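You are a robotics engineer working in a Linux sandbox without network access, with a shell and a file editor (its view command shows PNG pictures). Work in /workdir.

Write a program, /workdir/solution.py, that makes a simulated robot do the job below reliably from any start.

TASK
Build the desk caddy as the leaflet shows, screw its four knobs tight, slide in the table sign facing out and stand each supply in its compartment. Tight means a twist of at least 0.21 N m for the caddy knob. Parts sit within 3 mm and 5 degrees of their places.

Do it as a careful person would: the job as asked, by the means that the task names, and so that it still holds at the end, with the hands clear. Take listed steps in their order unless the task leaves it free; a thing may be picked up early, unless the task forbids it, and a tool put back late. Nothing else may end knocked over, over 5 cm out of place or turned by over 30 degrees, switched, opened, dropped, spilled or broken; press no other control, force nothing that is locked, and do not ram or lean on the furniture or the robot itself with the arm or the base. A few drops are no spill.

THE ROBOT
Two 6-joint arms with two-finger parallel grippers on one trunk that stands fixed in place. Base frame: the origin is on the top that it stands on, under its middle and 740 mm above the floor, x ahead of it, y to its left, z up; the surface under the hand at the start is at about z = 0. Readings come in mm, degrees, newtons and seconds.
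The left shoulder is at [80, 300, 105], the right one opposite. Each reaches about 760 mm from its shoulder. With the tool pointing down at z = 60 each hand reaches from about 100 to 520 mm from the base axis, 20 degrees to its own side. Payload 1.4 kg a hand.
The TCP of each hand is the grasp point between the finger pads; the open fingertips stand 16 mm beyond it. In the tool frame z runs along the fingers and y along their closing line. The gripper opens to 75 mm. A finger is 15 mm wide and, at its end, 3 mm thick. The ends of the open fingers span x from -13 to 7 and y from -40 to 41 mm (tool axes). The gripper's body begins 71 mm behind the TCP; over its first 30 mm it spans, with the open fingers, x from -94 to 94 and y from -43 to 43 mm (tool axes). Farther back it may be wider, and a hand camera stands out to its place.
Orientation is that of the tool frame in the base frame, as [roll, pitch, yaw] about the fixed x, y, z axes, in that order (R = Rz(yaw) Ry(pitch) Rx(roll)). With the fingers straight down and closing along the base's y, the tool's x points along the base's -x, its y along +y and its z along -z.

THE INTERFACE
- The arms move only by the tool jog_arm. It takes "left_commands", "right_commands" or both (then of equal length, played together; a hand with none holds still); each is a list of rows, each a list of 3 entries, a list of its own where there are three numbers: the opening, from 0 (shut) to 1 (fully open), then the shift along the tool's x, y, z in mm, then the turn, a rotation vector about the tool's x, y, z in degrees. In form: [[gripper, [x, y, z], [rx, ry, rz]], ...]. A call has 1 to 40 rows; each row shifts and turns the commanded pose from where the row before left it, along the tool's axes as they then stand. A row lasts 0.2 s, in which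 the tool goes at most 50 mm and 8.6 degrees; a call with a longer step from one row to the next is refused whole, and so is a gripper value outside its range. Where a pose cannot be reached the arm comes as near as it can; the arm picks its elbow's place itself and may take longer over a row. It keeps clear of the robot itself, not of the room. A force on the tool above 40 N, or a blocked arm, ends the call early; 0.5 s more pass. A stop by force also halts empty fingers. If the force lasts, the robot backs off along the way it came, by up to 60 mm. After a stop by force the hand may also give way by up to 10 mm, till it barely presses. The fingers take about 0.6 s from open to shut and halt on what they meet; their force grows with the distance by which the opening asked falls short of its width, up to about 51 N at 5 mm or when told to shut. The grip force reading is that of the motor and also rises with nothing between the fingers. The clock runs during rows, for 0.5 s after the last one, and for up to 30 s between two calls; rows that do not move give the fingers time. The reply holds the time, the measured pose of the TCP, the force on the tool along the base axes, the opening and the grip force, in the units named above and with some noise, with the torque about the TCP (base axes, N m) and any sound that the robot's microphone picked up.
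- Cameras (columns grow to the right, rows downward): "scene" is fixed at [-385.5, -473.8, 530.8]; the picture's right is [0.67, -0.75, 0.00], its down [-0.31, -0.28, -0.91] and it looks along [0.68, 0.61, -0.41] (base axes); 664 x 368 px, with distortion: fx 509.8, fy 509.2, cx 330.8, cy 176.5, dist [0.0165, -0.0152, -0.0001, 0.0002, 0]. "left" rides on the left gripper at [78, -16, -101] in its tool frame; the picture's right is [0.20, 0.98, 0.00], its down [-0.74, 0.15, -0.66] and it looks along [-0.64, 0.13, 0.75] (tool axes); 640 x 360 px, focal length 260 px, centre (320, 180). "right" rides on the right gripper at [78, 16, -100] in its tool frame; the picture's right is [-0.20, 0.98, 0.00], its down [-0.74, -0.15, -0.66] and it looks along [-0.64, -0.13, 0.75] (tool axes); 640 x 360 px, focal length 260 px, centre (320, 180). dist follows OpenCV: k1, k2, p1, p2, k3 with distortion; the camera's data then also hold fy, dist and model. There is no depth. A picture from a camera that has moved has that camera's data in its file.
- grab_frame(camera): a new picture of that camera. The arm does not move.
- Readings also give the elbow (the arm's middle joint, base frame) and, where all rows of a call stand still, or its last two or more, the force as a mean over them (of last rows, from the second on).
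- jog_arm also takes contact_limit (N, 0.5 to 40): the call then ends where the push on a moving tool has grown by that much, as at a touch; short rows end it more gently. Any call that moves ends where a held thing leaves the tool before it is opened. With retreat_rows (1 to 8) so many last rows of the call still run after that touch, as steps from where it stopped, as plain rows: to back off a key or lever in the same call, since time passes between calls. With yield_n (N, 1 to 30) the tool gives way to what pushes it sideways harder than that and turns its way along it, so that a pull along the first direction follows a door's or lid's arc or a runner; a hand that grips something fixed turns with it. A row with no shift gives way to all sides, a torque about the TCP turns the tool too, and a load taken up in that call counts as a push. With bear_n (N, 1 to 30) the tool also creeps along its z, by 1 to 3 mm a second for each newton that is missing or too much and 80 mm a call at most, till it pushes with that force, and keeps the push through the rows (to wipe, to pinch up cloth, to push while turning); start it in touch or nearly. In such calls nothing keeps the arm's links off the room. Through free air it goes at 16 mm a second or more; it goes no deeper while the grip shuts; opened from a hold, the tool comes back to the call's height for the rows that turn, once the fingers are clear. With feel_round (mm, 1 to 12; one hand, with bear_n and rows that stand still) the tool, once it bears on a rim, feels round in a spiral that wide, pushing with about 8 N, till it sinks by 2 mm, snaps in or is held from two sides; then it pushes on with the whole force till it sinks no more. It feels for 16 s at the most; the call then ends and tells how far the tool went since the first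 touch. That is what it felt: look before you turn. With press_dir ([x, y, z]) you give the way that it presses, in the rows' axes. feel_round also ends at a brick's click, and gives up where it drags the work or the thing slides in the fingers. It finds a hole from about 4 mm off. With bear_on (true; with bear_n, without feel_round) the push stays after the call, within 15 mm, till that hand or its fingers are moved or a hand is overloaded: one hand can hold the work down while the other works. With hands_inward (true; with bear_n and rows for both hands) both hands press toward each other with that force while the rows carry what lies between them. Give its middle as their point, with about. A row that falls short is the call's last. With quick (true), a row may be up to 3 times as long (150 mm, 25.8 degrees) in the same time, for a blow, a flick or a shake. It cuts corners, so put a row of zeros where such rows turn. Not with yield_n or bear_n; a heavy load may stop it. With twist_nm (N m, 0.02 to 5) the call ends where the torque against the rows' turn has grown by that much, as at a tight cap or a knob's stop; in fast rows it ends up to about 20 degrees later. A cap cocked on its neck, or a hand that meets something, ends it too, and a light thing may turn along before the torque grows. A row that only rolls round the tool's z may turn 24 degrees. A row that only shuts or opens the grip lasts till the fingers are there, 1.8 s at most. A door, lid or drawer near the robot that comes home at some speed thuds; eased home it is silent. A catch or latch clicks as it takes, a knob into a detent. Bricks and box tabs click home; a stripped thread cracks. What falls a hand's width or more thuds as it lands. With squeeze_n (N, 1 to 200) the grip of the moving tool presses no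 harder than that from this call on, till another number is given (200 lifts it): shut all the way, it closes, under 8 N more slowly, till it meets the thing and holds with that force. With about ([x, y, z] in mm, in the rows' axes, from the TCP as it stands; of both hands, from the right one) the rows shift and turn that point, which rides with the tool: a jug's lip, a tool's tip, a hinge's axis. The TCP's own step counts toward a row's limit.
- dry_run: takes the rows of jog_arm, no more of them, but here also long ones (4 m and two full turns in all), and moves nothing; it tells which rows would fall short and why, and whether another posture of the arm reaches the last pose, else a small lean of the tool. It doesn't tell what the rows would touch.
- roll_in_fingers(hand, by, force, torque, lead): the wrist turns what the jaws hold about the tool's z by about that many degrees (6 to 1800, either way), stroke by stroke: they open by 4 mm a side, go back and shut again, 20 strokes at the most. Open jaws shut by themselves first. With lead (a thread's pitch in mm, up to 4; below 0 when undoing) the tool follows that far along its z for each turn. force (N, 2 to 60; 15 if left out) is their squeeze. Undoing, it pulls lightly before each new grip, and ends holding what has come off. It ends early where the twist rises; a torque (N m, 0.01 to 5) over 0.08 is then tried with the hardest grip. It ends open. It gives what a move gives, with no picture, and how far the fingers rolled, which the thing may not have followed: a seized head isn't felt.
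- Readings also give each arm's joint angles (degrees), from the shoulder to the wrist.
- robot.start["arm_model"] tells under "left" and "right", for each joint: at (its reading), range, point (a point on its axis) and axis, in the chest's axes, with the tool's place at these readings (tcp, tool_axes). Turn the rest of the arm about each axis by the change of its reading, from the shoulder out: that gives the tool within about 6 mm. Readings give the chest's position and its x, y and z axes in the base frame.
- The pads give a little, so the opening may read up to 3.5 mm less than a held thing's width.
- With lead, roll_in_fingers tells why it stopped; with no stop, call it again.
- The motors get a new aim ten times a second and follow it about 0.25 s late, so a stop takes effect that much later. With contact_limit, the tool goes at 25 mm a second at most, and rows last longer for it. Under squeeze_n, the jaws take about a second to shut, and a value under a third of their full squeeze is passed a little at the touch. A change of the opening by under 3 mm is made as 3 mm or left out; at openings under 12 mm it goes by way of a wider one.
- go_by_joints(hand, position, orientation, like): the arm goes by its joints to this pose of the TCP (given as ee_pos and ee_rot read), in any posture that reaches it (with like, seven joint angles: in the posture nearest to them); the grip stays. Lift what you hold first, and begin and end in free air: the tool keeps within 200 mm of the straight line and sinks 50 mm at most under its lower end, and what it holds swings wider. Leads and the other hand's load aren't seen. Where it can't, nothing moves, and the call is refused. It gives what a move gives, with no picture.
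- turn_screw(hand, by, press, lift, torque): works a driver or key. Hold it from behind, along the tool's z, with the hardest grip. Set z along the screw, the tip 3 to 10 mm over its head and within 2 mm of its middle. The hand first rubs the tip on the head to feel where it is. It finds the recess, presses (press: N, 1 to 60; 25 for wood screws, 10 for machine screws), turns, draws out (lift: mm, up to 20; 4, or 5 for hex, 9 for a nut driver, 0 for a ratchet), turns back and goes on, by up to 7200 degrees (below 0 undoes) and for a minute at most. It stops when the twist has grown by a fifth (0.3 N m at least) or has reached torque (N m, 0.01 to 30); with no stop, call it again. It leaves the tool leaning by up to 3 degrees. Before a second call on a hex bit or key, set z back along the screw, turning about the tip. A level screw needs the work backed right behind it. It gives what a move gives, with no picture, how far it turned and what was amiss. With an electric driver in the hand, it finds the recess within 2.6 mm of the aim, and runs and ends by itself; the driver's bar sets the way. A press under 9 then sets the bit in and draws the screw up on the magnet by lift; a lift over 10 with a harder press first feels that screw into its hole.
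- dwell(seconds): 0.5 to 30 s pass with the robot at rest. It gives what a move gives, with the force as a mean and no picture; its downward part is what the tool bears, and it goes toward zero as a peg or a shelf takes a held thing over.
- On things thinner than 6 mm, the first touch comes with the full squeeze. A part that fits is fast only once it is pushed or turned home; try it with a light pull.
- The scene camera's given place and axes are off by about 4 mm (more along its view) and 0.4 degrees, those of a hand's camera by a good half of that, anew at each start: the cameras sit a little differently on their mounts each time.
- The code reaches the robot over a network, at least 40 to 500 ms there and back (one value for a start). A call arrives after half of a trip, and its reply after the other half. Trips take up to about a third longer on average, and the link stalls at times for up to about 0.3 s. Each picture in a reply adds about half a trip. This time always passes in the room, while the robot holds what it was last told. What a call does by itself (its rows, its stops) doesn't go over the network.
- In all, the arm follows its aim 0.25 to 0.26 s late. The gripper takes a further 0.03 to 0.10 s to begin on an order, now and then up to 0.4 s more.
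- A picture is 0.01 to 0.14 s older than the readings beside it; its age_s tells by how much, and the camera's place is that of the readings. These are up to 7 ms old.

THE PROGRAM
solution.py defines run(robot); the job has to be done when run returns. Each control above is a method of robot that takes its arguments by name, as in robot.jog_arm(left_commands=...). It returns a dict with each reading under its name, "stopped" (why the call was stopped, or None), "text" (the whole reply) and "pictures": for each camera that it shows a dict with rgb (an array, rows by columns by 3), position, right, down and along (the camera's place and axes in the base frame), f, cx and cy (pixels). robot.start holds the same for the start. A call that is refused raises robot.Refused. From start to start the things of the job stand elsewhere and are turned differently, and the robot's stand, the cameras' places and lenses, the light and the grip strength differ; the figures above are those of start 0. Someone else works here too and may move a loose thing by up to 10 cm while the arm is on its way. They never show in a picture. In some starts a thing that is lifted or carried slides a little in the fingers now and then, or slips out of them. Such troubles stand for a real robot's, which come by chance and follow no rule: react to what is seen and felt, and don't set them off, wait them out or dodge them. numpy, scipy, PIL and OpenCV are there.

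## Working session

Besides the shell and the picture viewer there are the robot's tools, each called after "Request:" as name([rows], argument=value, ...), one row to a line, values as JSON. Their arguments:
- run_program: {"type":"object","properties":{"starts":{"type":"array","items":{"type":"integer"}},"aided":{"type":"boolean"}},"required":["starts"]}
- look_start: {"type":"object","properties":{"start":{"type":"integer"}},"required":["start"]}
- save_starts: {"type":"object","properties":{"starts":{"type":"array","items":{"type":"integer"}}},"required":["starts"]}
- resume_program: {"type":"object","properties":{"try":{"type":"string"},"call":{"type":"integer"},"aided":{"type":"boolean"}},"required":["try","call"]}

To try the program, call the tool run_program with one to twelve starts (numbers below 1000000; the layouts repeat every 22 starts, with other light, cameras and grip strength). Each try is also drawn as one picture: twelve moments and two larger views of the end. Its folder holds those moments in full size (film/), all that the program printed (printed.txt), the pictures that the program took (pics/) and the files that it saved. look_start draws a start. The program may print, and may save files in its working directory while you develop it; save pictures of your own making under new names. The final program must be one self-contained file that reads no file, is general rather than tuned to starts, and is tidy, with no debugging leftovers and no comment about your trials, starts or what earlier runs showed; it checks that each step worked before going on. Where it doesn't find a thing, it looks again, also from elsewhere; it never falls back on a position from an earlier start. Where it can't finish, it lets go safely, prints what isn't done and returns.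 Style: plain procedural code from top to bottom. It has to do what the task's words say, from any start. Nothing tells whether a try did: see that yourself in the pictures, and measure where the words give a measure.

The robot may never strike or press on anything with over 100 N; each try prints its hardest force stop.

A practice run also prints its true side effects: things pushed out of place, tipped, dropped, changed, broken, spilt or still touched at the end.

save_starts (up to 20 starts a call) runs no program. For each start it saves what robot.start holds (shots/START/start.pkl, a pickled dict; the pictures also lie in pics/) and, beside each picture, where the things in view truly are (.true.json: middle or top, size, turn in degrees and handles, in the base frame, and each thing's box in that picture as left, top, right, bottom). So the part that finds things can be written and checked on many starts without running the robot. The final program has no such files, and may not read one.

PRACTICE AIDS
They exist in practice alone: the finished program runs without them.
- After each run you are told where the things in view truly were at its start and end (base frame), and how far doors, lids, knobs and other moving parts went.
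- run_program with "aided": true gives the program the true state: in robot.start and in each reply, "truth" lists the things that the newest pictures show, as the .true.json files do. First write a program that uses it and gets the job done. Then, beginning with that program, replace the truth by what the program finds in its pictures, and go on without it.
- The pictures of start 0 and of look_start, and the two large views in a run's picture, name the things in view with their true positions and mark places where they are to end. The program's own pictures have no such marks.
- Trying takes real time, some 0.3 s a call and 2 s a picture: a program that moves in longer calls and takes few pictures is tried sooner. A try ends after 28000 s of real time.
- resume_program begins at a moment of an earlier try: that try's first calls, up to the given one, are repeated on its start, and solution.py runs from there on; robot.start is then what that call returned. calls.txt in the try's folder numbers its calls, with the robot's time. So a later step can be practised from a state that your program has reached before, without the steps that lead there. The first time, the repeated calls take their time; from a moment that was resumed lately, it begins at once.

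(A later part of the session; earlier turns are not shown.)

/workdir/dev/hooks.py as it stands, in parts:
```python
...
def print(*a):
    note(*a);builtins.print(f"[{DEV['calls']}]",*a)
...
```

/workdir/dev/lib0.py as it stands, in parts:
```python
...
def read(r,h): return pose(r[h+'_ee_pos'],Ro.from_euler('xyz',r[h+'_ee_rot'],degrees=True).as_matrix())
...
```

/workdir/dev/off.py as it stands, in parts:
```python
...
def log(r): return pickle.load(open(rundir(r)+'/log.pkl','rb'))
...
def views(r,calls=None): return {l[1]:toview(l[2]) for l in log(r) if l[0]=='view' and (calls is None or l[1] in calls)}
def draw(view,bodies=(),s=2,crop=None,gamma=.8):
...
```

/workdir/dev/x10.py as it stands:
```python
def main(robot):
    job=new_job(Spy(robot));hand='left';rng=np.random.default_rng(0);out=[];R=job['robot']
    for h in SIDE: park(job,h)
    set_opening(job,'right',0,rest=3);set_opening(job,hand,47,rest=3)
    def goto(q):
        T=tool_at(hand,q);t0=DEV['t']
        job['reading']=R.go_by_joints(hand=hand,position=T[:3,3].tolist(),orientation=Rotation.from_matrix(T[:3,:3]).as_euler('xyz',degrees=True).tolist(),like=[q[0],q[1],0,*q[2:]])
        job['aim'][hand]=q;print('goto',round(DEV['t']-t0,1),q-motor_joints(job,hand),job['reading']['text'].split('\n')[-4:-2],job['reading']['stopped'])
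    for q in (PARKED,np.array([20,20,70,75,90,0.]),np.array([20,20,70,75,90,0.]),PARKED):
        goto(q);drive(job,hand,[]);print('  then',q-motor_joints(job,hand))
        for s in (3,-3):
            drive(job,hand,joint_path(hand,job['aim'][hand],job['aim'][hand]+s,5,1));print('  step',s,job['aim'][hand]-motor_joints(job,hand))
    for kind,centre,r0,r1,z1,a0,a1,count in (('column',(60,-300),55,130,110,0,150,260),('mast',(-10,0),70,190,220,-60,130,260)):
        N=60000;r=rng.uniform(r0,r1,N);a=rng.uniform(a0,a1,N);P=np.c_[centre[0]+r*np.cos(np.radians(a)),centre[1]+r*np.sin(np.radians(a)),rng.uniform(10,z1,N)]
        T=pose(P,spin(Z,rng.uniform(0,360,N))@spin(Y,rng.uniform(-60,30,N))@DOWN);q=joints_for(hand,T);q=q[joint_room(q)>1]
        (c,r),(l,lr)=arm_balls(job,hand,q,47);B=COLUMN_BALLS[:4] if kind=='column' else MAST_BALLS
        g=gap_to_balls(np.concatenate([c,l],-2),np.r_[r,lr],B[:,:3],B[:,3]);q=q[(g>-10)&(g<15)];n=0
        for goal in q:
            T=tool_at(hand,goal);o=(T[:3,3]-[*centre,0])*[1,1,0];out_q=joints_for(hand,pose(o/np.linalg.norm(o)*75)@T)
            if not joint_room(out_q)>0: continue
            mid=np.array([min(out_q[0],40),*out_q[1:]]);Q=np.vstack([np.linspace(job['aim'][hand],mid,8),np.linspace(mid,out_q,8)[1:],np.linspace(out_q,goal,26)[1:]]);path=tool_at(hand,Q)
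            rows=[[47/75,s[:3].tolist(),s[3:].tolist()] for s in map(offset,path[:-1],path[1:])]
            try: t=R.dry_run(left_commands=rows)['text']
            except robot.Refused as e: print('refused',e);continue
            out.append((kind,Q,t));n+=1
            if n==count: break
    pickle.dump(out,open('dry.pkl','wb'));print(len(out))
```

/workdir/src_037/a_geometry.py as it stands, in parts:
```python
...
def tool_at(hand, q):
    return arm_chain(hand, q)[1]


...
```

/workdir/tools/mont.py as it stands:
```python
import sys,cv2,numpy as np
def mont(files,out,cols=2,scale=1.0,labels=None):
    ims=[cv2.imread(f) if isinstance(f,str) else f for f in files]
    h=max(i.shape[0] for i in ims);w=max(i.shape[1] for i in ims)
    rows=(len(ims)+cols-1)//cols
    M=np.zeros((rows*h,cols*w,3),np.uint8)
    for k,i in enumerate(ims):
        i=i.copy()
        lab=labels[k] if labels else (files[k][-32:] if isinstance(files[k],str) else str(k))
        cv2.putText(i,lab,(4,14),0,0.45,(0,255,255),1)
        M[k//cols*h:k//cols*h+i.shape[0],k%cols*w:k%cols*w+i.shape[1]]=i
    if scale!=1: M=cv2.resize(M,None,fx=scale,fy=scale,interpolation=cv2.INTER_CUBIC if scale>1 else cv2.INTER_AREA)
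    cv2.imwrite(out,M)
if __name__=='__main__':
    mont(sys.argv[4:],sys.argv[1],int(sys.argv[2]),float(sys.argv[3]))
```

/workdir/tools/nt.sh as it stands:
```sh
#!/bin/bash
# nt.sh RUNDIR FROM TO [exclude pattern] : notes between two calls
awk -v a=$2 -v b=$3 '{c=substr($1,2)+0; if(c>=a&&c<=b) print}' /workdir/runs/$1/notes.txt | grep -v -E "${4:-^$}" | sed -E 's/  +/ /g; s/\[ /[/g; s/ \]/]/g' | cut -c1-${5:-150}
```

```bash
cd /workdir && tools/nt.sh 037_start229 325 416 "signs|confirm|likely" 170; cat dev/w5.py dev/w10.py dev/w1.py
```

```text
[325 478s] locate caddy 0.82 0.93 [-0.36 -0.37 0.41 -0.08 -0.08 0.13]
[325 478s] seated post 0.75 0.96 [0.41 0.6 -0.6 0.84 -0.83 0.4]
[325 478s] CHECKPOINT before post
[325 478s] direct post inf
[325 478s] choice relay left post inf 55.0 [93.81 677.68] -43.34
[328 504s] locate post 0.86 0.98 [-0.7 -13.24 5.15 -1.17 -1.15 -77.63]
[329 506s] CHECKPOINT before post
[329 506s] direct post inf
[329 506s] choice relay left post inf 58.0 [160.2 -113.38] 167.35
[332 526s] locate post 0.86 0.95 [-10.21 6.24 -0.42 -0.42 1.62 -22.12]
[333 528s] CHECKPOINT before post
[333 528s] direct post inf
[333 528s] choice relay left post inf 58.0 [88.96 672.28] -25.03
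[336 548s] locate post 0.94 0.96 [0.65 -3.01 0.71 0.01 0.01 90.26]
[337 549s] CHECKPOINT before post
[337 549s] direct post inf
[337 549s] choice relay left post inf 58.0 [92.48 672.83] -61.14
[340 568s] locate post 0.94 0.97 [-0.5 0.67 -0.06 0.16 0.13 0.05]
[341 568s] reach miss [-18.94 -2.88 -12.95 0.04 0.33 -0.08]
[342 570s] lag [0.08 -1.12 -2.52 -1.33 -0.05 0.18] [-0.06 -2.29 -1.82]
[343 570s] locate post 1.0 0.94 [4.1 -1.13 -0.11 -0.56 -0.27 -0.55]
[343 570s] reach miss [-3.14 4.88 1.48 -0.66 -0.68 -0.03]
[344 573s] lag [-0.05 -1.45 -3.42 -1.81 -0.22 0.1] [-1.39 -2.4 -3.22]
[345 573s] locate post 1.0 0.94 [6.54 -17.49 -0.08 -0.25 -0.59 -76.52]
[346 574s] CHECKPOINT before post
[346 574s] direct post inf
[346 574s] choice relay left post inf 55.0 [113.86 650.65] -173.5
[349 593s] locate post 0.92 0.94 [-20.7 -1.96 3.23 -0.42 1.5 -13.28]
[350 594s] CHECKPOINT before post
[350 594s] direct post inf
[350 594s] choice relay left post inf 58.0 [91.83 655.31] -19.88
[353 614s] locate post 0.8 0.94 [20.36 4.45 -0.08 0.17 -0.84 15.14]
[354 615s] CHECKPOINT before post
[354 615s] direct post inf
[354 615s] choice relay left post inf 55.0 [48.52 688.62] -44.45
[357 635s] locate post 0.94 0.95 [-21.93 0.88 1.16 -0.25 1.14 -15.32]
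[358 637s] CHECKPOINT before post
[358 637s] direct post inf
[358 637s] choice relay left post inf 58.0 [92.51 677.38] -34.65
[361 655s] locate post 0.91 0.95 [1.38 -3.6 0.52 0.17 -0.19 0.4]
[362 655s] reach miss [-16.05 -5.28 -7.31 0.3 -0.35 0.51]
[363 658s] lag [0.04 -1.11 -2.03 -0.87 -0.08 0.22] [-0.42 -2.22 0.39]
[364 658s] locate post 1.0 0.95 [-7.37 1.23 -4.22 0.31 -0.99 -9.85]
[364 658s] reach miss [0.64 1.38 -7.75 -8.52 -1.05 -4.93]
[364 658s] Trouble: a pose is out of reach
[365 659s] CHECKPOINT before post
[365 659s] direct post inf
[365 659s] choice relay left post inf 62.0 [95.01 669.48] -163.38
[368 679s] locate post 0.0 0.0 [40.42 13.21 -0.24 0.1 -0.04 15.]
[368 679s] locate post 0.0 0.0 [87.71 22.33 -0.54 -0.33 0.11 -48.]
[368 679s] Trouble: the post is not where it was
[369 680s] CHECKPOINT before post
[371 684s] STOPPED jog_arm stopped in row 8 (left hand): the arm was blocked; the commanded pose is now the measured one
[371 684s] Trouble: stopped in row 8 (left hand): the arm was blocked
[372 685s] CHECKPOINT before post
[382 695s] locate post 0.12 0.72 [-2.87 13.4 0.79 0.03 -0.06 -68.27]
[382 695s] locate post 0.96 0.89 [-4.9 4.96 0.34 0.75 0.86 -109.68]
[382 695s] locate post 0.99 0.88 [-1.72 -1.69 5. 1. 1.06 1.28]
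[382 695s] locate post 0.96 0.9 [-19.5 -21.85 0.77 -1.38 -0.15 170.28]
[382 695s] locate post 0.99 0.88 [-1.56 -1.46 5. 1. 1.06 1.31]
[382 695s] locate post 0.84 0.89 [-2.01 -3.69 4.23 0.82 -0.56 -6.99]
[382 695s] locate post 0.93 0.89 [-44.25 32.45 5.1 -1.33 -1.18 141.96]
[382 695s] locate post 0.29 0.03 [-16.41 3.82 -0.92 0.69 0.6 -51.24]
[382 695s] locate post 0.37 0.04 [-12.63 6.9 0.79 0.14 0.33 17.02]
[382 695s] locate post 0.36 0.34 [-11.75 8.49 3.59 -0.02 -0.26 101.15]
[382 695s] locate post 0.16 0.29 [-28.08 13.56 1.62 -0.23 0.01 35.54]
[382 695s] found post 0.87 [444.05 876.34 0.] -48.42 [0. -0.49 -0.76 -0.27]
[382 695s] direct post inf
[382 695s] choice relay left post inf 58.0 [377.4 13.57] -175.96
[385 718s] locate post 0.93 0.97 [-3.96 0.88 4.31 0.89 0.68 -1.15]
[386 718s] reach miss [-34.74 -2.31 -24.23 -0.85 -0.13 -0.78]
[387 721s] lag [0.17 -4.81 -12.73 -9.46 -0.03 0.15] [1.1 -2.54 -10.]
[388 721s] locate post 0.88 0.95 [0.38 9.32 -0.09 -0.48 -0.28 -9.62]
[389 722s] CHECKPOINT before post
[389 722s] direct post inf
[389 722s] choice relay left post inf 62.0 [42.31 672.53] -61.47
[392 743s] locate post 0.93 0.96 [2.21 -10.47 0.4 0.04 -0.13 8.89]
[393 744s] CHECKPOINT before post
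[393 744s] direct post inf
[393 744s] choice relay left post inf 58.0 [114.73 622.94] -75.54
[396 763s] locate post 0.83 0.97 [0.78 4.91 -1.52 -0.15 0.45 4.13]
[397 763s] reach miss [-33.22 4.62 -28.36 3.66 -0.79 2.08]
[398 766s] lag [0.14 -2.52 -7.37 -5.76 0.2 0.08] [1.37 -0.11 -7.7]
[399 766s] locate post 0.96 0.96 [-1.86 5.69 1.15 -0.11 -0.51 -16.58]
[400 767s] CHECKPOINT before post
[400 767s] direct post inf
[400 767s] Trouble: no hand can bring the post to its seat
[401 784s] CHECKPOINT before post
[401 784s] direct post inf
[401 784s] Trouble: no hand can bring the post to its seat
[402 801s] CHECKPOINT before post
[402 801s] direct post inf
[402 801s] Trouble: no hand can bring the post to its seat
[403 817s] CHECKPOINT before post
[403 817s] direct post inf
[403 817s] Trouble: no hand can bring the post to its seat
[404 834s] CHECKPOINT before post
[404 834s] direct post inf
[404 834s] Trouble: no hand can bring the post to its seat
[405 851s] CHECKPOINT before post
[405 851s] direct post inf
[405 851s] Trouble: no hand can bring the post to its seat
[411 875s] STOPPED jog_arm stopped in row 29 (left hand): the arm was blocked; the commanded pose is now the measured one
[411 875s] Trouble: stopped in row 29 (left hand): the arm was blocked
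[415 879s] STOPPED jog_arm stopped in row 7 (left hand): the arm was blocked; the commanded pose is now the measured one
[415 879s] Trouble: stopped in row 7 (left hand): the arm was blocked
[416 880s] Not done: glue bottle, crayon tube, glue stick, pencil tube, red wall, yellow wall, green wall, blue wall, upper divider, lower divider, table sign, post, knob
[416 880s] real time 1152.78
exec(open('/workdir/dev/bench.py').read())
r=sys.argv[1];name=sys.argv[2];V=views(r,[int(c) for c in sys.argv[3].split(',')]);ims=[];s=int(sys.argv[4]) if len(sys.argv)>4 else 4
for c,v in V.items():
    job=job_of(v);t=min([t for t in v['things'] if t['name']==name and 'pose' in t],key=lambda t:np.linalg.norm((t['pose']-v['tool'])[:3,3]))
    if t['state']=='held': locate_in_hand(job,v,t)
    else: locate(job,v,t,12)
    p=project(v,apply(t['pose'],t['model']['points']));a,b=180//s,240//s;m=np.clip(np.array([639,359])-(p.min(0)+p.max(0))/2,[a,b],[640-a,360-b])
    im=np.vstack([cv2.resize(draw(v,B,s=s,crop=(m[0],m[1],a,b),gamma=.7),(360,480)) for B in ([],[t,fing(v)])]);cv2.putText(im,str(c),(5,20),0,.7,(0,255,255),2);ims.append(im)
cv2.imwrite('/workdir/v/v2.png',np.hstack(ims))
exec(open('/workdir/dev/off.py').read())
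# w10.py RUN call [RUN call ...] : full pictures and nearest gaps by the model
ims=[]
for r,c in zip(sys.argv[1::2],sys.argv[2::2]):
    v=views(r,[int(c)])[int(c)];job=last_ck(r,int(c));print(r,c,v['hand'],'tcp',v['tool'][:3,3],'q',v['joints'].round(0),'w',v['width'],gaps_by_term(job,v['hand'],v['joints'],v['width']))
    im=draw(v,[],s=1.25);cv2.putText(im,f'{r} {c}',(5,20),0,.6,(0,255,255),2);ims.append(im)
if len(ims)%2: ims.append(ims[0]*0)
cv2.imwrite('/workdir/v/v2.png',np.vstack([np.hstack(ims[i:i+2]) for i in range(0,len(ims),2)]))
exec(open('/workdir/dev/off.py').read())
r=sys.argv[1];L=[l for l in log(r) if l[0]=='call'];prev=None
def tr(R,n): return [(t['centre'],t.get('yaw')) for t in R.get('truth') or [] if n in t['name'] and (n!='knob' or t['centre'][2]>50)]
for a,b in zip(sys.argv[2::2],sys.argv[3::2]):
  for l in L:
    if int(a)<=l[1]<=int(b):
        k,R=l[3],l[4];h='right' if 'right_commands' in k else 'left';rows=k.get(h+'_commands',[])
        if l[2]=='jog_arm': print(l[1],'t',R['t'],len(rows),'rows',{x:y for x,y in k.items() if 'comm' not in x},'yaw',R[h+'_ee_rot'][2],'z',R[h+'_ee_pos'][2],'F',R[h+'_wrist_force'][2],'Mz',R[h+'_moment'][2],'w',R[h+'_gripper_width'],(R['stopped'] or '')[:18])
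        else: print(l[1],'   look',tr(R,'knob'),tr(R,'base'))
  print()
```

View /workdir/runs/037_start229/film.png

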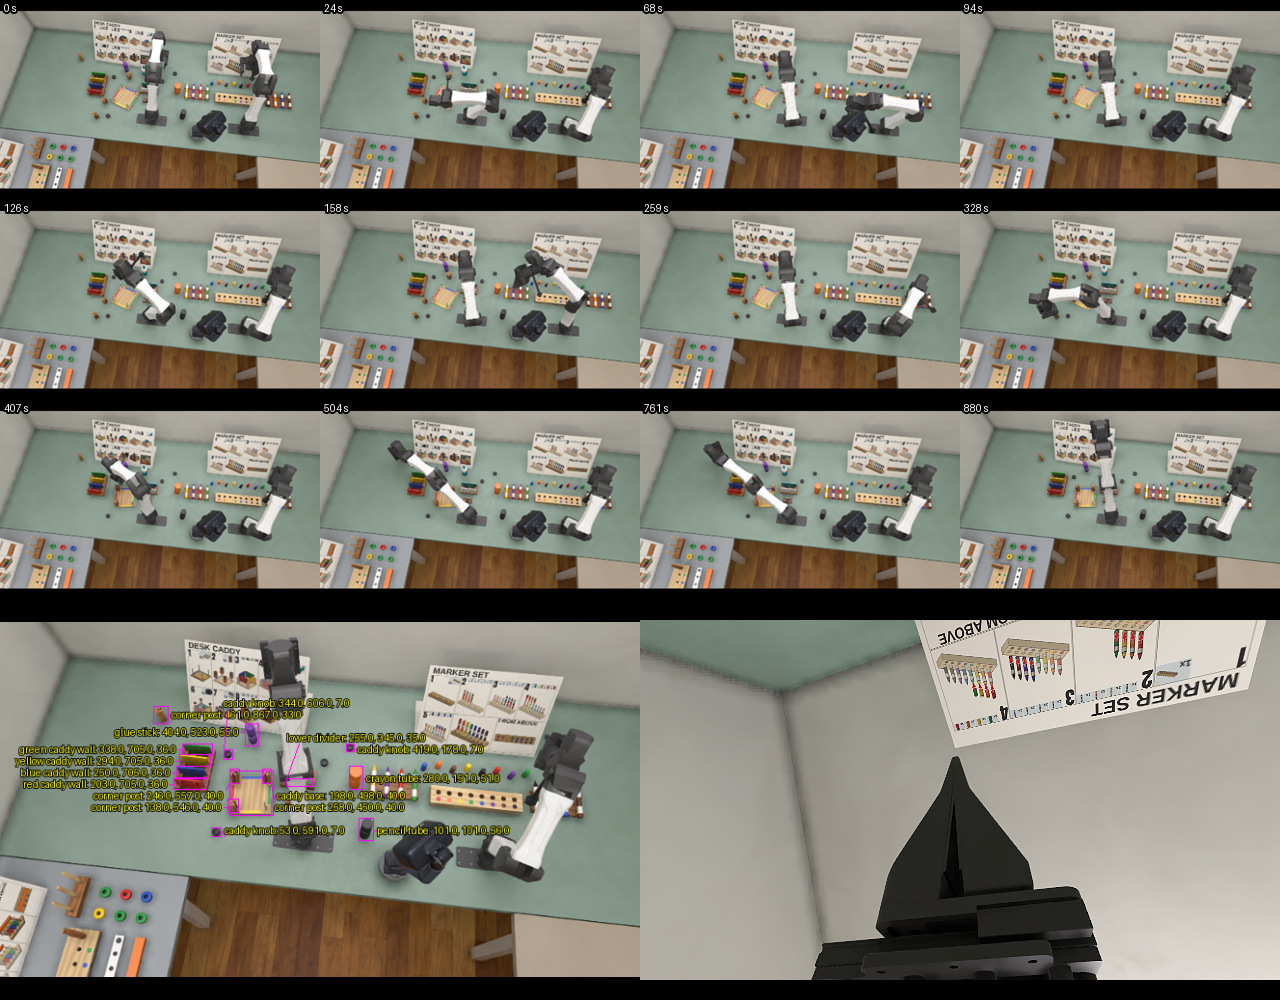

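```bash
cd /workdir && cat > dev/r2.py <<'E'
exec(open('/workdir/dev/off.py').read())
r=sys.argv[1];L=log(r);C={l[1]:l for l in L if l[0]=='call'}
for l in L:
    if l[0]=='drive' and int(sys.argv[2])<=l[1]<=int(sys.argv[3]) and len(l[4]):
        h=l[2];R=C[l[1]][4];print(l[1],'aim',l[4][-1].round(1),'min J3',l[4][:,2].min().round(),'ik',l[6].round(1),'read',np.delete(R[h+'_joint angles'],2),'err',(tool_at(h,l[4][-1])[:3,3]-R[h+'_ee_pos']).round(1))
E
python3 dev/r2.py 037_start229 326 400 | cut -c1-210; python3 - <<'E'
exec(open('/workdir/dev/off.py').read())
for l in log('037_start229'):
    if l[0]=='call' and l[1] in(371,411,415): print(l[1],len(l[3]['left_commands']),l[4]['text'][:700].replace('\n',' | '))
V=views('037_start229',[328,332,343,349]);ims=[]
for c,v in V.items():
    im=draw(v,[],s=1);cv2.putText(im,f'{c}',(5,20),0,.6,(0,255,255),2);ims.append(im)
cv2.imwrite('/workdir/v/v2.png',np.vstack([np.hstack(ims[i:i+2]) for i in range(0,len(ims),2)]))
E
```

```text
327 aim [-56.9  58.9  39.2  20.2  84.1  -3.4] min J3 27.0 ik [-56.9  60.1  37.5  20.5  84.2  -3.4] read [-56.9  60.2  37.3  20.6  84.2  -3.4] err [-1.8 -2.9  1.4]
329 aim [-56.9  58.9  39.2  20.2  84.1  -3.4] min J3 39.0 ik [-56.8  60.1  37.3  20.7  84.2  -3.4] read [-56.9  60.1  37.4  20.6  84.2  -3.4] err [-1.8 -2.6  1.3]
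331 aim [-54.2  59.9  34.2  26.8  96.9   4.5] min J3 34.0 ik [-54.1  61.5  30.9  28.4  97.2   4.5] read [-54.1  61.3  31.1  28.1  97.2   4.5] err [-1.5 -1.9 -2.2]
333 aim [-54.2  59.9  34.2  26.8  96.9   4.5] min J3 34.0 ik [-54.1  61.3  31.3  28.   97.1   4.5] read [-54.1  61.3  31.1  28.1  97.2   4.5] err [-1.6 -1.9 -2.4]
335 aim [-55.8  62.1  31.2  25.8  87.1  -2. ] min J3 31.0 ik [-55.7  64.4  27.4  26.9  87.3  -1.8] read [-55.7  64.5  27.3  26.9  87.3  -1.8] err [-4.  -2.9  2.2]
337 aim [-55.8  62.1  31.2  25.8  87.1  -2. ] min J3 31.0 ik [-55.7  64.4  27.3  27.   87.3  -1.8] read [-55.7  64.4  27.3  26.9  87.3  -1.8] err [-3.8 -3.   2. ]
339 aim [-56.1  62.3  30.7  26.2  87.1  -2. ] min J3 31.0 ik [-55.8  64.8  25.6  28.9  87.4  -1.9] read [-55.8  64.6  25.9  28.7  87.3  -1.9] err [-3.8 -0.3 -0.3]
342 aim [-56.1  62.2  36.   20.6  87.2  -2.1] min J3 36.0 ik [-56.2  63.4  33.5  22.   87.2  -2.2] read [-56.1  63.4  33.5  21.9  87.3  -2.2] err [-0.1 -2.3 -1.8]
344 aim [-55.8  61.5  37.4  20.7  86.8  -2. ] min J3 37.0 ik [-55.7  63.   34.   22.5  87.   -2.1] read [-55.7  63.   34.   22.5  87.   -2.1] err [-1.4 -2.3 -3.2]
346 aim [-56.1  62.3  30.7  26.2  87.1  -2. ] min J3 31.0 ik [-56.   63.7  27.5  27.5  87.3  -2.1] read [-55.9  63.7  27.6  27.4  87.3  -2.1] err [-2.3 -1.5 -2.5]
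348 aim [-55.5  56.   40.4  26.7  88.5  -1.2] min J3 40.0 ik [-55.3  56.9  38.2  28.5  88.9  -1.2] read [-55.4  56.9  38.2  28.5  88.9  -1.2] err [-0.1  0.1  0.1]
350 aim [-55.5  56.   40.4  26.7  88.5  -1.2] min J3 40.0 ik [-55.4  56.8  38.7  28.4  88.8  -1.2] read [-55.4  56.9  38.6  28.5  88.8  -1.2] err [0.3 0.8 2.4]
352 aim [-55.8  61.6  31.7  25.3  87.1  -2. ] min J3 32.0 ik [-55.5  64.   27.3  27.   87.4  -1.8] read [-55.6  64.   27.4  27.   87.4  -1.9] err [-3.9 -2.1  0.5]
354 aim [-55.8  61.6  31.7  25.3  87.1  -2. ] min J3 32.0 ik [-55.6  63.9  27.1  27.   87.4  -1.9] read [-55.6  63.9  27.1  27.   87.4  -1.9] err [-3.9 -2.6 -2. ]
356 aim [-55.2  54.8  42.4  25.1  90.2  -0.1] min J3 42.0 ik [-55.1  56.1  39.   26.6  90.7  -0.1] read [-55.2  56.   39.3  26.5  90.6  -0.1] err [-2.1 -3.6 -5.6]
358 aim [-55.2  54.8  42.4  25.1  90.2  -0.1] min J3 42.0 ik [-55.2  56.   39.7  26.4  90.6  -0.1] read [-55.2  56.   39.6  26.5  90.6  -0.1] err [-1.6 -2.6 -2.3]
360 aim [-55.8  61.6  31.6  25.   86.9  -2.2] min J3 32.0 ik [-55.6  64.3  27.7  26.2  87.   -2.3] read [-55.6  64.2  27.8  26.1  87.1  -2.3] err [-4.1 -3.   4.7]
363 aim [-56.1  62.1  35.7  20.7  86.9  -2.1] min J3 36.0 ik [-56.2  63.2  33.7  21.6  87.   -2.3] read [-56.2  63.2  33.6  21.7  86.9  -2.3] err [-0.4 -2.2  0.4]
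365 aim [-56.1  65.8  22.4  30.3  86.9  -2.1] min J3 22.0 ik [-56.   67.3  19.7  31.1  87.2  -2. ] read [-56.1  67.1  20.1  30.9  87.1  -2.1] err [-1.7 -1.6  0.2]
367 aim [-61.4  63.4  33.2  18.7  62.1 -13.9] min J3 24.0 ik [-61.2  62.9  27.5  21.1  62.2 -14. ] read [-61.2  76.5  -0.2  35.3  62.3 -14. ] err [ -3.2  -1.1 -40. ]
369 aim [-61.4  65.6  24.9  24.7  62.1 -13.9] min J3 25.0 ik [-61.2  68.8  21.1  26.5  62.2 -14. ] read [-61.2  76.3   5.9  34.2  62.2 -14. ] err [-2.9 -0.9 14.8]
375 aim [-70.7  52.5  15.7  81.2  67.  -35.9] min J3 16.0 ik [-70.7  49.9  22.8  77.4  67.1 -35.9] read [-70.7  58.9   4.4  86.8  67.1 -35.9] err [ 0.  -0.7  8.4]
378 aim [ -57.2   49.8   40.4   40.    97.1 -107.7] min J3 18.0 ik [ -57.1   53.8   27.3   49.4   97.3 -106.8] read [ -57.1   67.     0.2   63.2   97.3 -106.9] err [  1.3   2.1 -22. ]
381 aim [-52.4  21.7  79.1  36.4 114.5 -32.6] min J3 44.0 ik [-52.9  48.5  27.7  73.2 114.  -30. ] read [-52.9  61.9   0.3  87.2 114.1 -30. ] err [-16.7 -24.1 -11. ]
384 aim [-55.7  61.2  33.8  24.1  88.1  -1.1] min J3 26.0 ik [-55.7  62.2  27.3  28.6  88.1  -1.3] read [-55.7  75.4   0.2  42.4  88.1  -1.3] err [  0.3  -0.5 -24.1]
387 aim [-56.1  60.6  40.   17.6  86.9  -2.3] min J3 40.0 ik [-56.3  65.4  27.3  27.1  87.   -2.4] read [-56.3  78.6   0.2  40.9  86.9  -2.4] err [ 1.  -2.6 -9.8]
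389 aim [-55.7  61.2  33.8  24.1  88.1  -1.1] min J3 34.0 ik [-55.9  65.2  27.4  27.9  87.6  -1.4] read [-55.8  78.4   0.5  41.7  87.7  -1.4] err [-0.5 -3.  10.5]
391 aim [-61.4  62.2  36.2  16.1  62.2 -13.8] min J3 22.0 ik [-61.5  65.5  26.   22.6  61.6 -14.5] read [-61.4  77.3   1.8  35.1  61.7 -14.5] err [ -1.5  -2.  -17.5]
393 aim [-61.4  62.2  36.2  16.1  62.2 -13.8] min J3 36.0 ik [-61.5  65.5  25.9  22.7  61.6 -14.5] read [-61.5  77.3   1.7  35.1  61.6 -14.5] err [ -1.5  -2.  -17.6]
395 aim [-56.3  60.9  33.5  24.3  86.   -2.6] min J3 22.0 ik [-56.4  62.7  26.2  29.1  86.   -2.8] read [-56.3  74.9   1.2  41.9  86.1  -2.8] err [  0.2  -0.9 -19.2]
398 aim [-55.   63.4  34.3  21.   90.9  -0.1] min J3 34.0 ik [-55.2  65.9  26.9  26.7  90.7  -0.2] read [-55.1  78.8   0.5  40.2  90.7  -0.2] err [ 1.4 -0.2 -7.5]
400 aim [-56.3  60.9  33.5  24.3  86.   -2.6] min J3 34.0 ik [-56.3  64.9  25.4  29.9  85.8  -2.8] read [-56.3  76.6   1.5  42.1  85.8  -2.8] err [-0.7 -0.4  2.4]
371 8 t: 684.1 | left_ee_pos: [357.1, 732.4, 191.7] | left_ee_rot: [-166.9, 41.5, -147.3] | left_wrist_force: [-1.3, -2.7, -1.7] | left_moment: [-0.07, 0.01, -0.03] | left_gripper_width: 0.0 | left_finger_force: 42.5 | left_joint angles: [-63.2, 60.0, 0.0, 1.8, 87.0, 58.5, -26.4] | left_elbow: [172.0, 522.1, 236.9] | right_ee_pos: [264.2, -357.1, 340.9] | right_ee_rot: [-179.7, 50.6, 165.3] | right_wrist_force: [-0.3, 0.6, 1.3] | right_moment: [0.03, 0.0, -0.03] | right_gripper_width: 0.0 | right_finger_force: 43.9 | right_joint angles: [-16.1, -29.2, 0.0, 83.4, 75.3, 89.1, -0.9] | right_elbow: [-45.0, -270.0, 335.1] | left joints allow a turn about the tool's z of: [0.0, -10.0] | chest position: [-0.0, 0.0, 105.1] | chest axes: [[1.0
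411 29 t: 874.6 | left_ee_pos: [405.5, 392.3, 483.5] | left_ee_rot: [179.4, 71.2, -165.2] | left_wrist_force: [-1.0, 0.1, -1.2] | left_moment: [0.03, 0.01, 0.01] | left_gripper_width: 44.4 | left_finger_force: 0.1 | left_joint angles: [-14.6, 20.2, 0.0, 1.0, 87.5, 90.7, 0.0] | left_elbow: [168.0, 328.0, 353.0] | right_ee_pos: [264.1, -357.2, 340.7] | right_ee_rot: [-179.7, 50.6, 165.3] | right_wrist_force: [0.2, 0.6, 0.0] | right_moment: [-0.01, 0.04, -0.01] | right_gripper_width: 0.0 | right_finger_force: 44.3 | right_joint angles: [-16.2, -29.3, 0.0, 83.4, 75.3, 89.0, -1.0] | right_elbow: [-44.8, -268.9, 335.1] | left joints allow a turn about the tool's z of: [0.0, 0.0] | chest position: [-0.0, 0.0, 105.1] | chest axes: [[1.0, 0.0, 
415 7 t: 879.3 | left_ee_pos: [407.5, 393.0, 480.7] | left_ee_rot: [179.4, 70.6, -165.2] | left_wrist_force: [0.2, -0.3, 1.0] | left_moment: [-0.04, 0.0, -0.01] | left_gripper_width: 44.4 | left_finger_force: 0.1 | left_joint angles: [-14.7, 20.5, 0.0, 1.3, 87.6, 90.7, 0.0] | left_elbow: [168.9, 328.0, 352.0] | right_ee_pos: [264.1, -357.2, 340.6] | right_ee_rot: [-179.7, 50.6, 165.3] | right_wrist_force: [0.4, 0.5, 0.4] | right_moment: [0.0, -0.01, 0.02] | right_gripper_width: 0.0 | right_finger_force: 43.3 | right_joint angles: [-16.2, -29.3, 0.0, 83.5, 75.3, 89.0, -1.0] | right_elbow: [-44.8, -268.9, 335.1] | left joints allow a turn about the tool's z of: [0.0, 0.0] | chest position: [-0.0, 0.0, 105.1] | chest axes: [[1.0, 0.0, 0.
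```

View /workdir/v/v2.png

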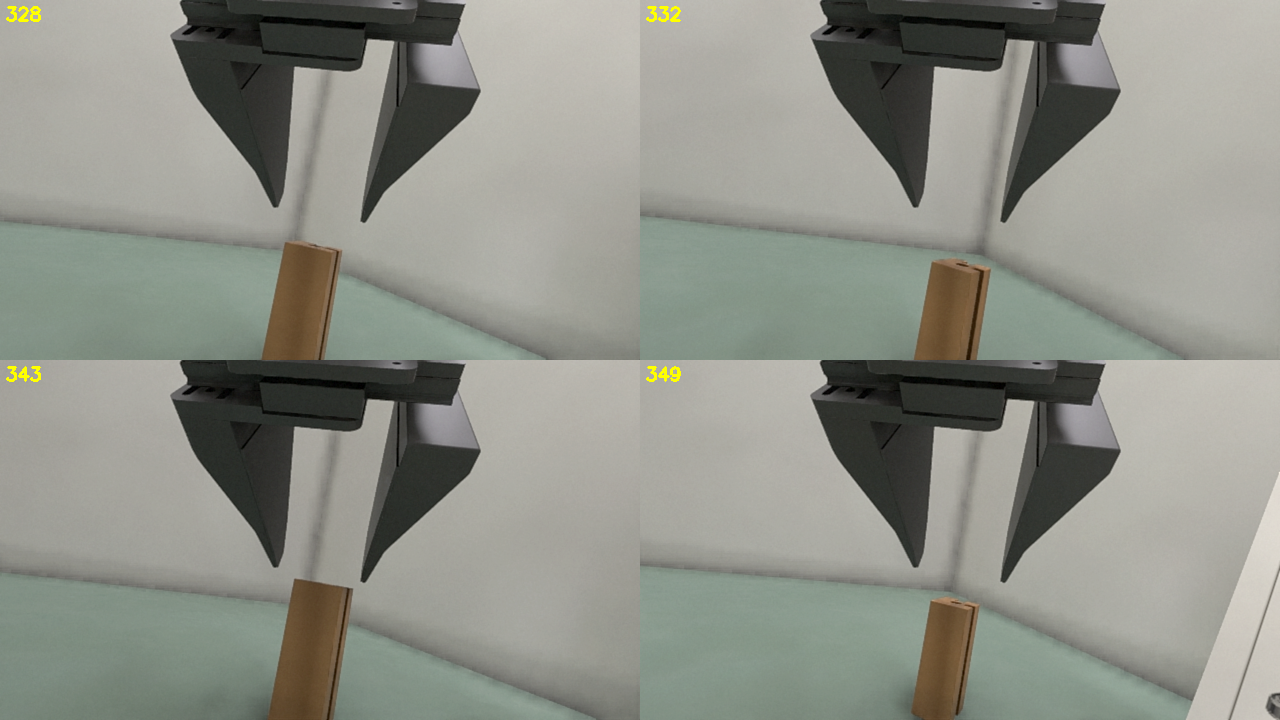

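```bash
cd /workdir && sed -n 60,224p src/c_vision.py; cat dev/bench.py | head -30
```

```text
def cast(bodies, eye, directions):
    """The nearest hit along each ray: how far along, on which body, and its colour."""
    count = len(directions)
    far, who, colour = np.full(count, 1e9), np.full(count, -1), np.full(count, -1)
    for n, body in enumerate(bodies):
        model, start = body["model"], apply(inv(body["pose"]), eye)
        d = directions @ body["pose"][:3, :3]
        d = np.where(np.abs(d) < 1e-9, 1e-9, d)
        enter = np.full((count, len(model["low"])), -1e9)
        leave = -enter
        for i in range(3):
            u, v = np.outer(1 / d[:, i], model["low"][:, i] - start[i]), np.outer(1 / d[:, i], model["high"][:, i] - start[i])
            enter, leave = np.maximum(enter, np.minimum(u, v)), np.minimum(leave, np.maximum(u, v))
        round_ones = model["cylinders"]
        to_axis, flat = round_ones[:, :2] - start[:2], (d[:, :2] ** 2).sum(1)[:, None]
        middle = d[:, :2] @ to_axis.T / flat
        half = np.sqrt(np.maximum(middle ** 2 - ((to_axis ** 2).sum(1) - (round_ones[:, 2] - 0.03) ** 2) / flat, 0))
        u, v = np.outer(1 / d[:, Z], round_ones[:, 3] - start[Z]), np.outer(1 / d[:, Z], round_ones[:, 4] - start[Z])
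        enter = np.c_[enter, np.maximum(middle - half, np.minimum(u, v))]
        leave = np.c_[leave, np.minimum(middle + half, np.maximum(u, v))]
        for planes in model["hulls"]:
            rate = d @ planes[:, :3].T + 1e-12
            at = -(planes[:, :3] @ start + planes[:, 3]) / rate
            enter = np.c_[enter, np.where(rate < 0, at, -1e9).max(1)]
            leave = np.c_[leave, np.where(rate > 0, at, 1e9).min(1)]
        hits = np.where((enter < leave) & (enter > 0), enter, 1e9)
        first, nearest = hits.argmin(1), hits.min(1)
        nearer = nearest < far
        far[nearer], who[nearer], colour[nearer] = nearest[nearer], n, model["colours"][first[nearer]]
    return far, who, colour


def visible_edges(view, bodies):
    """Edge points of the first body that can be seen, their normals in the picture and the colours beside them."""
    model, T, eye = bodies[0]["model"], bodies[0]["pose"], view["camera"][:3, 3]
    points, directions = [model["points"]], [model["directions"]]
    for x, y, radius, z0, z1, _ in model["cylinders"]:
        dx, dy = apply(inv(T), eye)[:2] - (x, y)
        if np.hypot(dx, dy) > 1.2 * radius and z1 - z0 >= 2:
            heights = spaced(z0, z1, model["step"])[:, None] * [0, 0, 1]
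            for a in np.arctan2(dy, dx) + np.arccos(radius / np.hypot(dx, dy)) * np.array([1, -1]):
                points.append([x + radius * np.cos(a), y + radius * np.sin(a), 0] + heights)
                directions.append(np.tile([0, 0, 1.0], (len(heights), 1)))
    points, directions = np.vstack(points), np.vstack(directions)
    world = apply(T, points)
    seen = inside(view, project(view, world)) & ((world - eye) @ view["camera"][:3, Z] > 20)
    seen[seen] = cast(bodies, eye, world[seen] - eye)[0] > 0.997
    points, pixels = points[seen], project(view, world[seen])
    along = project(view, apply(T, points + 0.1 * directions[seen])) - pixels
    normals = along[:, ::-1] * [-1, 1] / (np.linalg.norm(along, axis=1)[:, None] + 1e-9)
    sides = np.array([cast(bodies, eye, rays(view, pixels + s * normals))[2] for s in (-1.2, 1.2)]).T
    return dict(points=points, normals=normals, sides=sides)


def fall_along(profiles):
    """By how much each row falls from three values to the next three."""
    mean = (profiles[:, :-2] + profiles[:, 1:-1] + profiles[:, 2:]) / 3
    return mean[:, :-3] - mean[:, 3:]


def match_by_colour(view, pixels, edges, reach):
    """For each edge point, where along its normal the expected colours change, and how clearly."""
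    steps, sides = np.arange(-reach - 3, reach + 3.01), edges["sides"]
    lines = pixels[:, None] + steps[:, None] * edges["normals"][:, None]
    profile, used = np.zeros(lines.shape[:2]), np.zeros(len(pixels))
    for colour in set(np.unique(sides)) - {-1, OTHER}:
        for side, sign in ((0, 1), (1, -1)):
            chosen = (sides[:, side] == colour) & (sides[:, 1 - side] != colour)
            if chosen.any():
                profile[chosen] += sign * sample(view["like"][colour], lines[chosen])
                used[chosen] += 1
    contrast = np.linalg.norm(fall_along(np.log(sample(view["rgb"], lines) + 6)), axis=2)
    change, steps = fall_along(profile) / np.maximum(used, 1)[:, None] * ramp(contrast, 0.06, 0.18), (steps[5:] + steps[:-5]) / 2
    best = (change * np.exp(-0.5 * (steps / (1.3 * reach)) ** 2)).argmax(1)
    return steps[best], ramp(change[np.arange(len(best)), best], 0.35, 0.7)


def match_by_contrast(view, pixels, edges, reach):
    """For each edge point, where along its normal the nearest clear edge lies, to a fraction of a pixel."""
    steps, normals = np.arange(-reach - 1.5, reach + 1.51, 0.5), edges["normals"]
    lines = pixels[:, None] + steps[:, None] * normals[:, None]
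    profile = sum(sample(view["rgb"], lines + k * (normals[:, ::-1] * [1, -1])[:, None]) for k in (-1, 0, 1)) / 3
    change, steps = np.linalg.norm(profile[:, 3:] - profile[:, :-3], axis=2), (steps[3:] + steps[:-3]) / 2
    peaks = (change[:, 1:-1] >= change[:, 2:]) & (change[:, 1:-1] > change[:, :-2])
    best = (peaks * change[:, 1:-1] * np.exp(-0.5 * (steps[1:-1] / (0.7 * reach)) ** 2)).argmax(1)
    rows = np.arange(len(best))
    before, top, after = (change[rows, best + k] for k in range(3))
    at = steps[best + 1] + 0.25 * (before - after) / np.minimum(before - 2 * top + after, -1e-6)
    return np.clip(at, -reach, reach), peaks[rows, best] * ramp(top, 6, 30)


ROUGH_TO_FINE = [(match_by_colour, 9), (match_by_colour, 5), (match_by_colour, 3),
                 (match_by_contrast, 2.5), (match_by_contrast, 1.5), (match_by_contrast, 1.5)]


def fit(view, bodies, leeway, expected=None, stages=ROUGH_TO_FINE):
    """Moves the first body till its edges lie on those in the picture; returns the share that does.

    leeway tells how far the body may be from the expected pose, along and about its own axes.
    """
    body, pull, share = bodies[0], np.diag(1.0 / np.square(leeway)), 0.0
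    expected = body["pose"] if expected is None else expected
    for match, reach in stages:
        edges = visible_edges(view, bodies)
        points, normals = edges["points"], edges["normals"]
        if len(points) < 8:
            return 0.0
        pixels = project(view, apply(body["pose"], points))
        shift, clarity = match(view, pixels, edges, reach)
        goal = pixels + shift[:, None] * normals
        for cut in (2.0, 1.0, 0.6, 0.6):
            T = inv(view["camera"]) @ body["pose"]
            local = apply(T, points)
            misfit = ((goal - view["focal"] * local[:, :2] / local[:, 2:] - view["centre"]) * normals).sum(1)
            slope = np.c_[normals, -(normals * local[:, :2]).sum(1) / local[:, 2]] * view["focal"] / local[:, 2:] @ T[:3, :3]
            slope = np.c_[slope, np.radians(np.cross(points, slope))]
            weight = clarity * np.maximum(0, 1 - (misfit / (cut * reach)) ** 2) ** 2 / (0.4 * reach) ** 2
            step = np.linalg.solve(slope.T @ (slope * weight[:, None]) + pull,
                                   slope.T @ (weight * misfit) - pull @ offset(expected, body["pose"]))
            body["pose"] = nudge(body["pose"], step)
        outline = edges["sides"][:, 0] != edges["sides"][:, 1]
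        share = ((clarity > 0.2) & (np.abs(misfit) < 0.8))[outline].sum() / max(outline.sum(), 8)
    return share


def outline_scores(view, bodies, poses, blur=3):
    """For each of these poses of the first body, how well the colours change across its outline."""
    edges = visible_edges(view, bodies)
    chosen = np.flatnonzero(edges["sides"][:, 0] != edges["sides"][:, 1])
    chosen = chosen[::1 + len(chosen) // 150]
    scores = np.zeros(len(poses))
    if len(chosen) < 8:
        return scores
    pixels = project(view, apply(poses, edges["points"][chosen]))
    normals, sides = edges["normals"][chosen], edges["sides"][chosen]
    for colour in set(np.unique(sides)) - {OTHER}:
        image = cv2.GaussianBlur(view["like"][max(colour, TABLE)].astype(np.float32), (0, 0), blur)
        for side, sign in ((0, -1), (1, 1)):
            k = sides[:, side] == colour
            if k.any():
                across = sign * blur * normals[k]
                scores += (sample(image, pixels[:, k] + across) - sample(image, pixels[:, k] - across)).sum(1)
    return scores / len(chosen)


def shifted(T, span, step, turns=(0,)):
    """Poses on a level grid round T, each with these turns."""
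    grid = np.arange(-span, span + 1e-6, step)
    shifts = pose(np.array([(x, y, 0) for x in grid for y in grid]))
    return (shifts[:, None] @ turned(T, turns)).reshape(-1, 4, 4)


def colour_share(view, bodies):
    """How much the visible part of the first body has the colours that it should have."""
    pixels = project(view, apply(bodies[0]["pose"], bodies[0]["model"]["points"]))
    (u0, v0), (u1, v1) = pixels.min(0), pixels.max(0)
    grid = np.stack(np.meshgrid(np.linspace(u0, u1, 30), np.linspace(v0, v1, 30)), -1).reshape(-1, 2)
    grid = grid[inside(view, grid)]
    _, who, colour = cast(bodies, view["camera"][:3, 3], rays(view, grid))
    mine = (who == 0) & (colour != OTHER)
    columns, rows = grid[mine].round().astype(int).T
    return view["like"][colour[mine], rows, columns].sum(dtype=float) / max(mine.sum(), 20)


exec(open('/workdir/dev/off.py').read())
import time,collections,os
note=lambda *a:None
def with_models(things):
    for t in things[1:]: t.update({a:b for a,b in [k for k in KINDS if k['name']==t['name']][0].items() if a!='signs'})
    b=[(t['model'],t['seat']) for t in things if is_in(t)]
    things[0]['model']=joined([(BASE,np.eye(4))]+b) if b else BASE
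def job_of(v):
    with_models(v['things']);held=[t for t in v['things'] if t['state']=='held']
    return dict(things=v['things'],caddy=v['things'][0],held={v['hand']:held[0] if held else None},racks=[])
if __name__=='__main__' and sys.argv[0].endswith('bench.py'):
  S=collections.defaultdict(list);t0=time.time()
  for r in sys.argv[2:]:
    n=collections.Counter()
    for l in log(r):
        if l[0]!='view' or 'pose' not in l[2]['things'][1]: continue
        d=l[2];held=[t for t in d['things'] if t['state']=='held'];near=[t for t in d['things'] if t['state']=='loose' and np.linalg.norm((t['pose']-d['tool'])[:2,3])<(130 if t['name']=='caddy' else 30) and d['tool'][2,3]<200]
        todo=[t for t in held+near if (n.update([(t['name'],t['state'])]) or True) and n[t['name'],t['state']]%(1 if t['name']=='knob' else 12 if t['name']=='caddy' else 4)==0]
        if not todo: continue
        v=toview(d);job=job_of(v)
        for t in todo:
            if t['state']=='held':
                got=[];note=lambda *a:got.append(a);locate_in_hand(job,v,t);S[t['name']+' held'].append((max(got[0][2:4]),r,l[1]))
            else:
                got=[];note=lambda *a:got.append(a);locate(job,v,t,12);S[t['name']].append((got[-1][2],r,l[1]))
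  pickle.dump(S,open(sys.argv[1],'wb'))
  for k,s in sorted(S.items()):
    x=np.array([a[0] for a in s]);print(k.ljust(20),len(x),'mean',x.mean().round(2),'low',[(round(float(a),2),r[4:],c) for a,r,c in sorted(s)[:3]])
  print(time.time()-t0)
```

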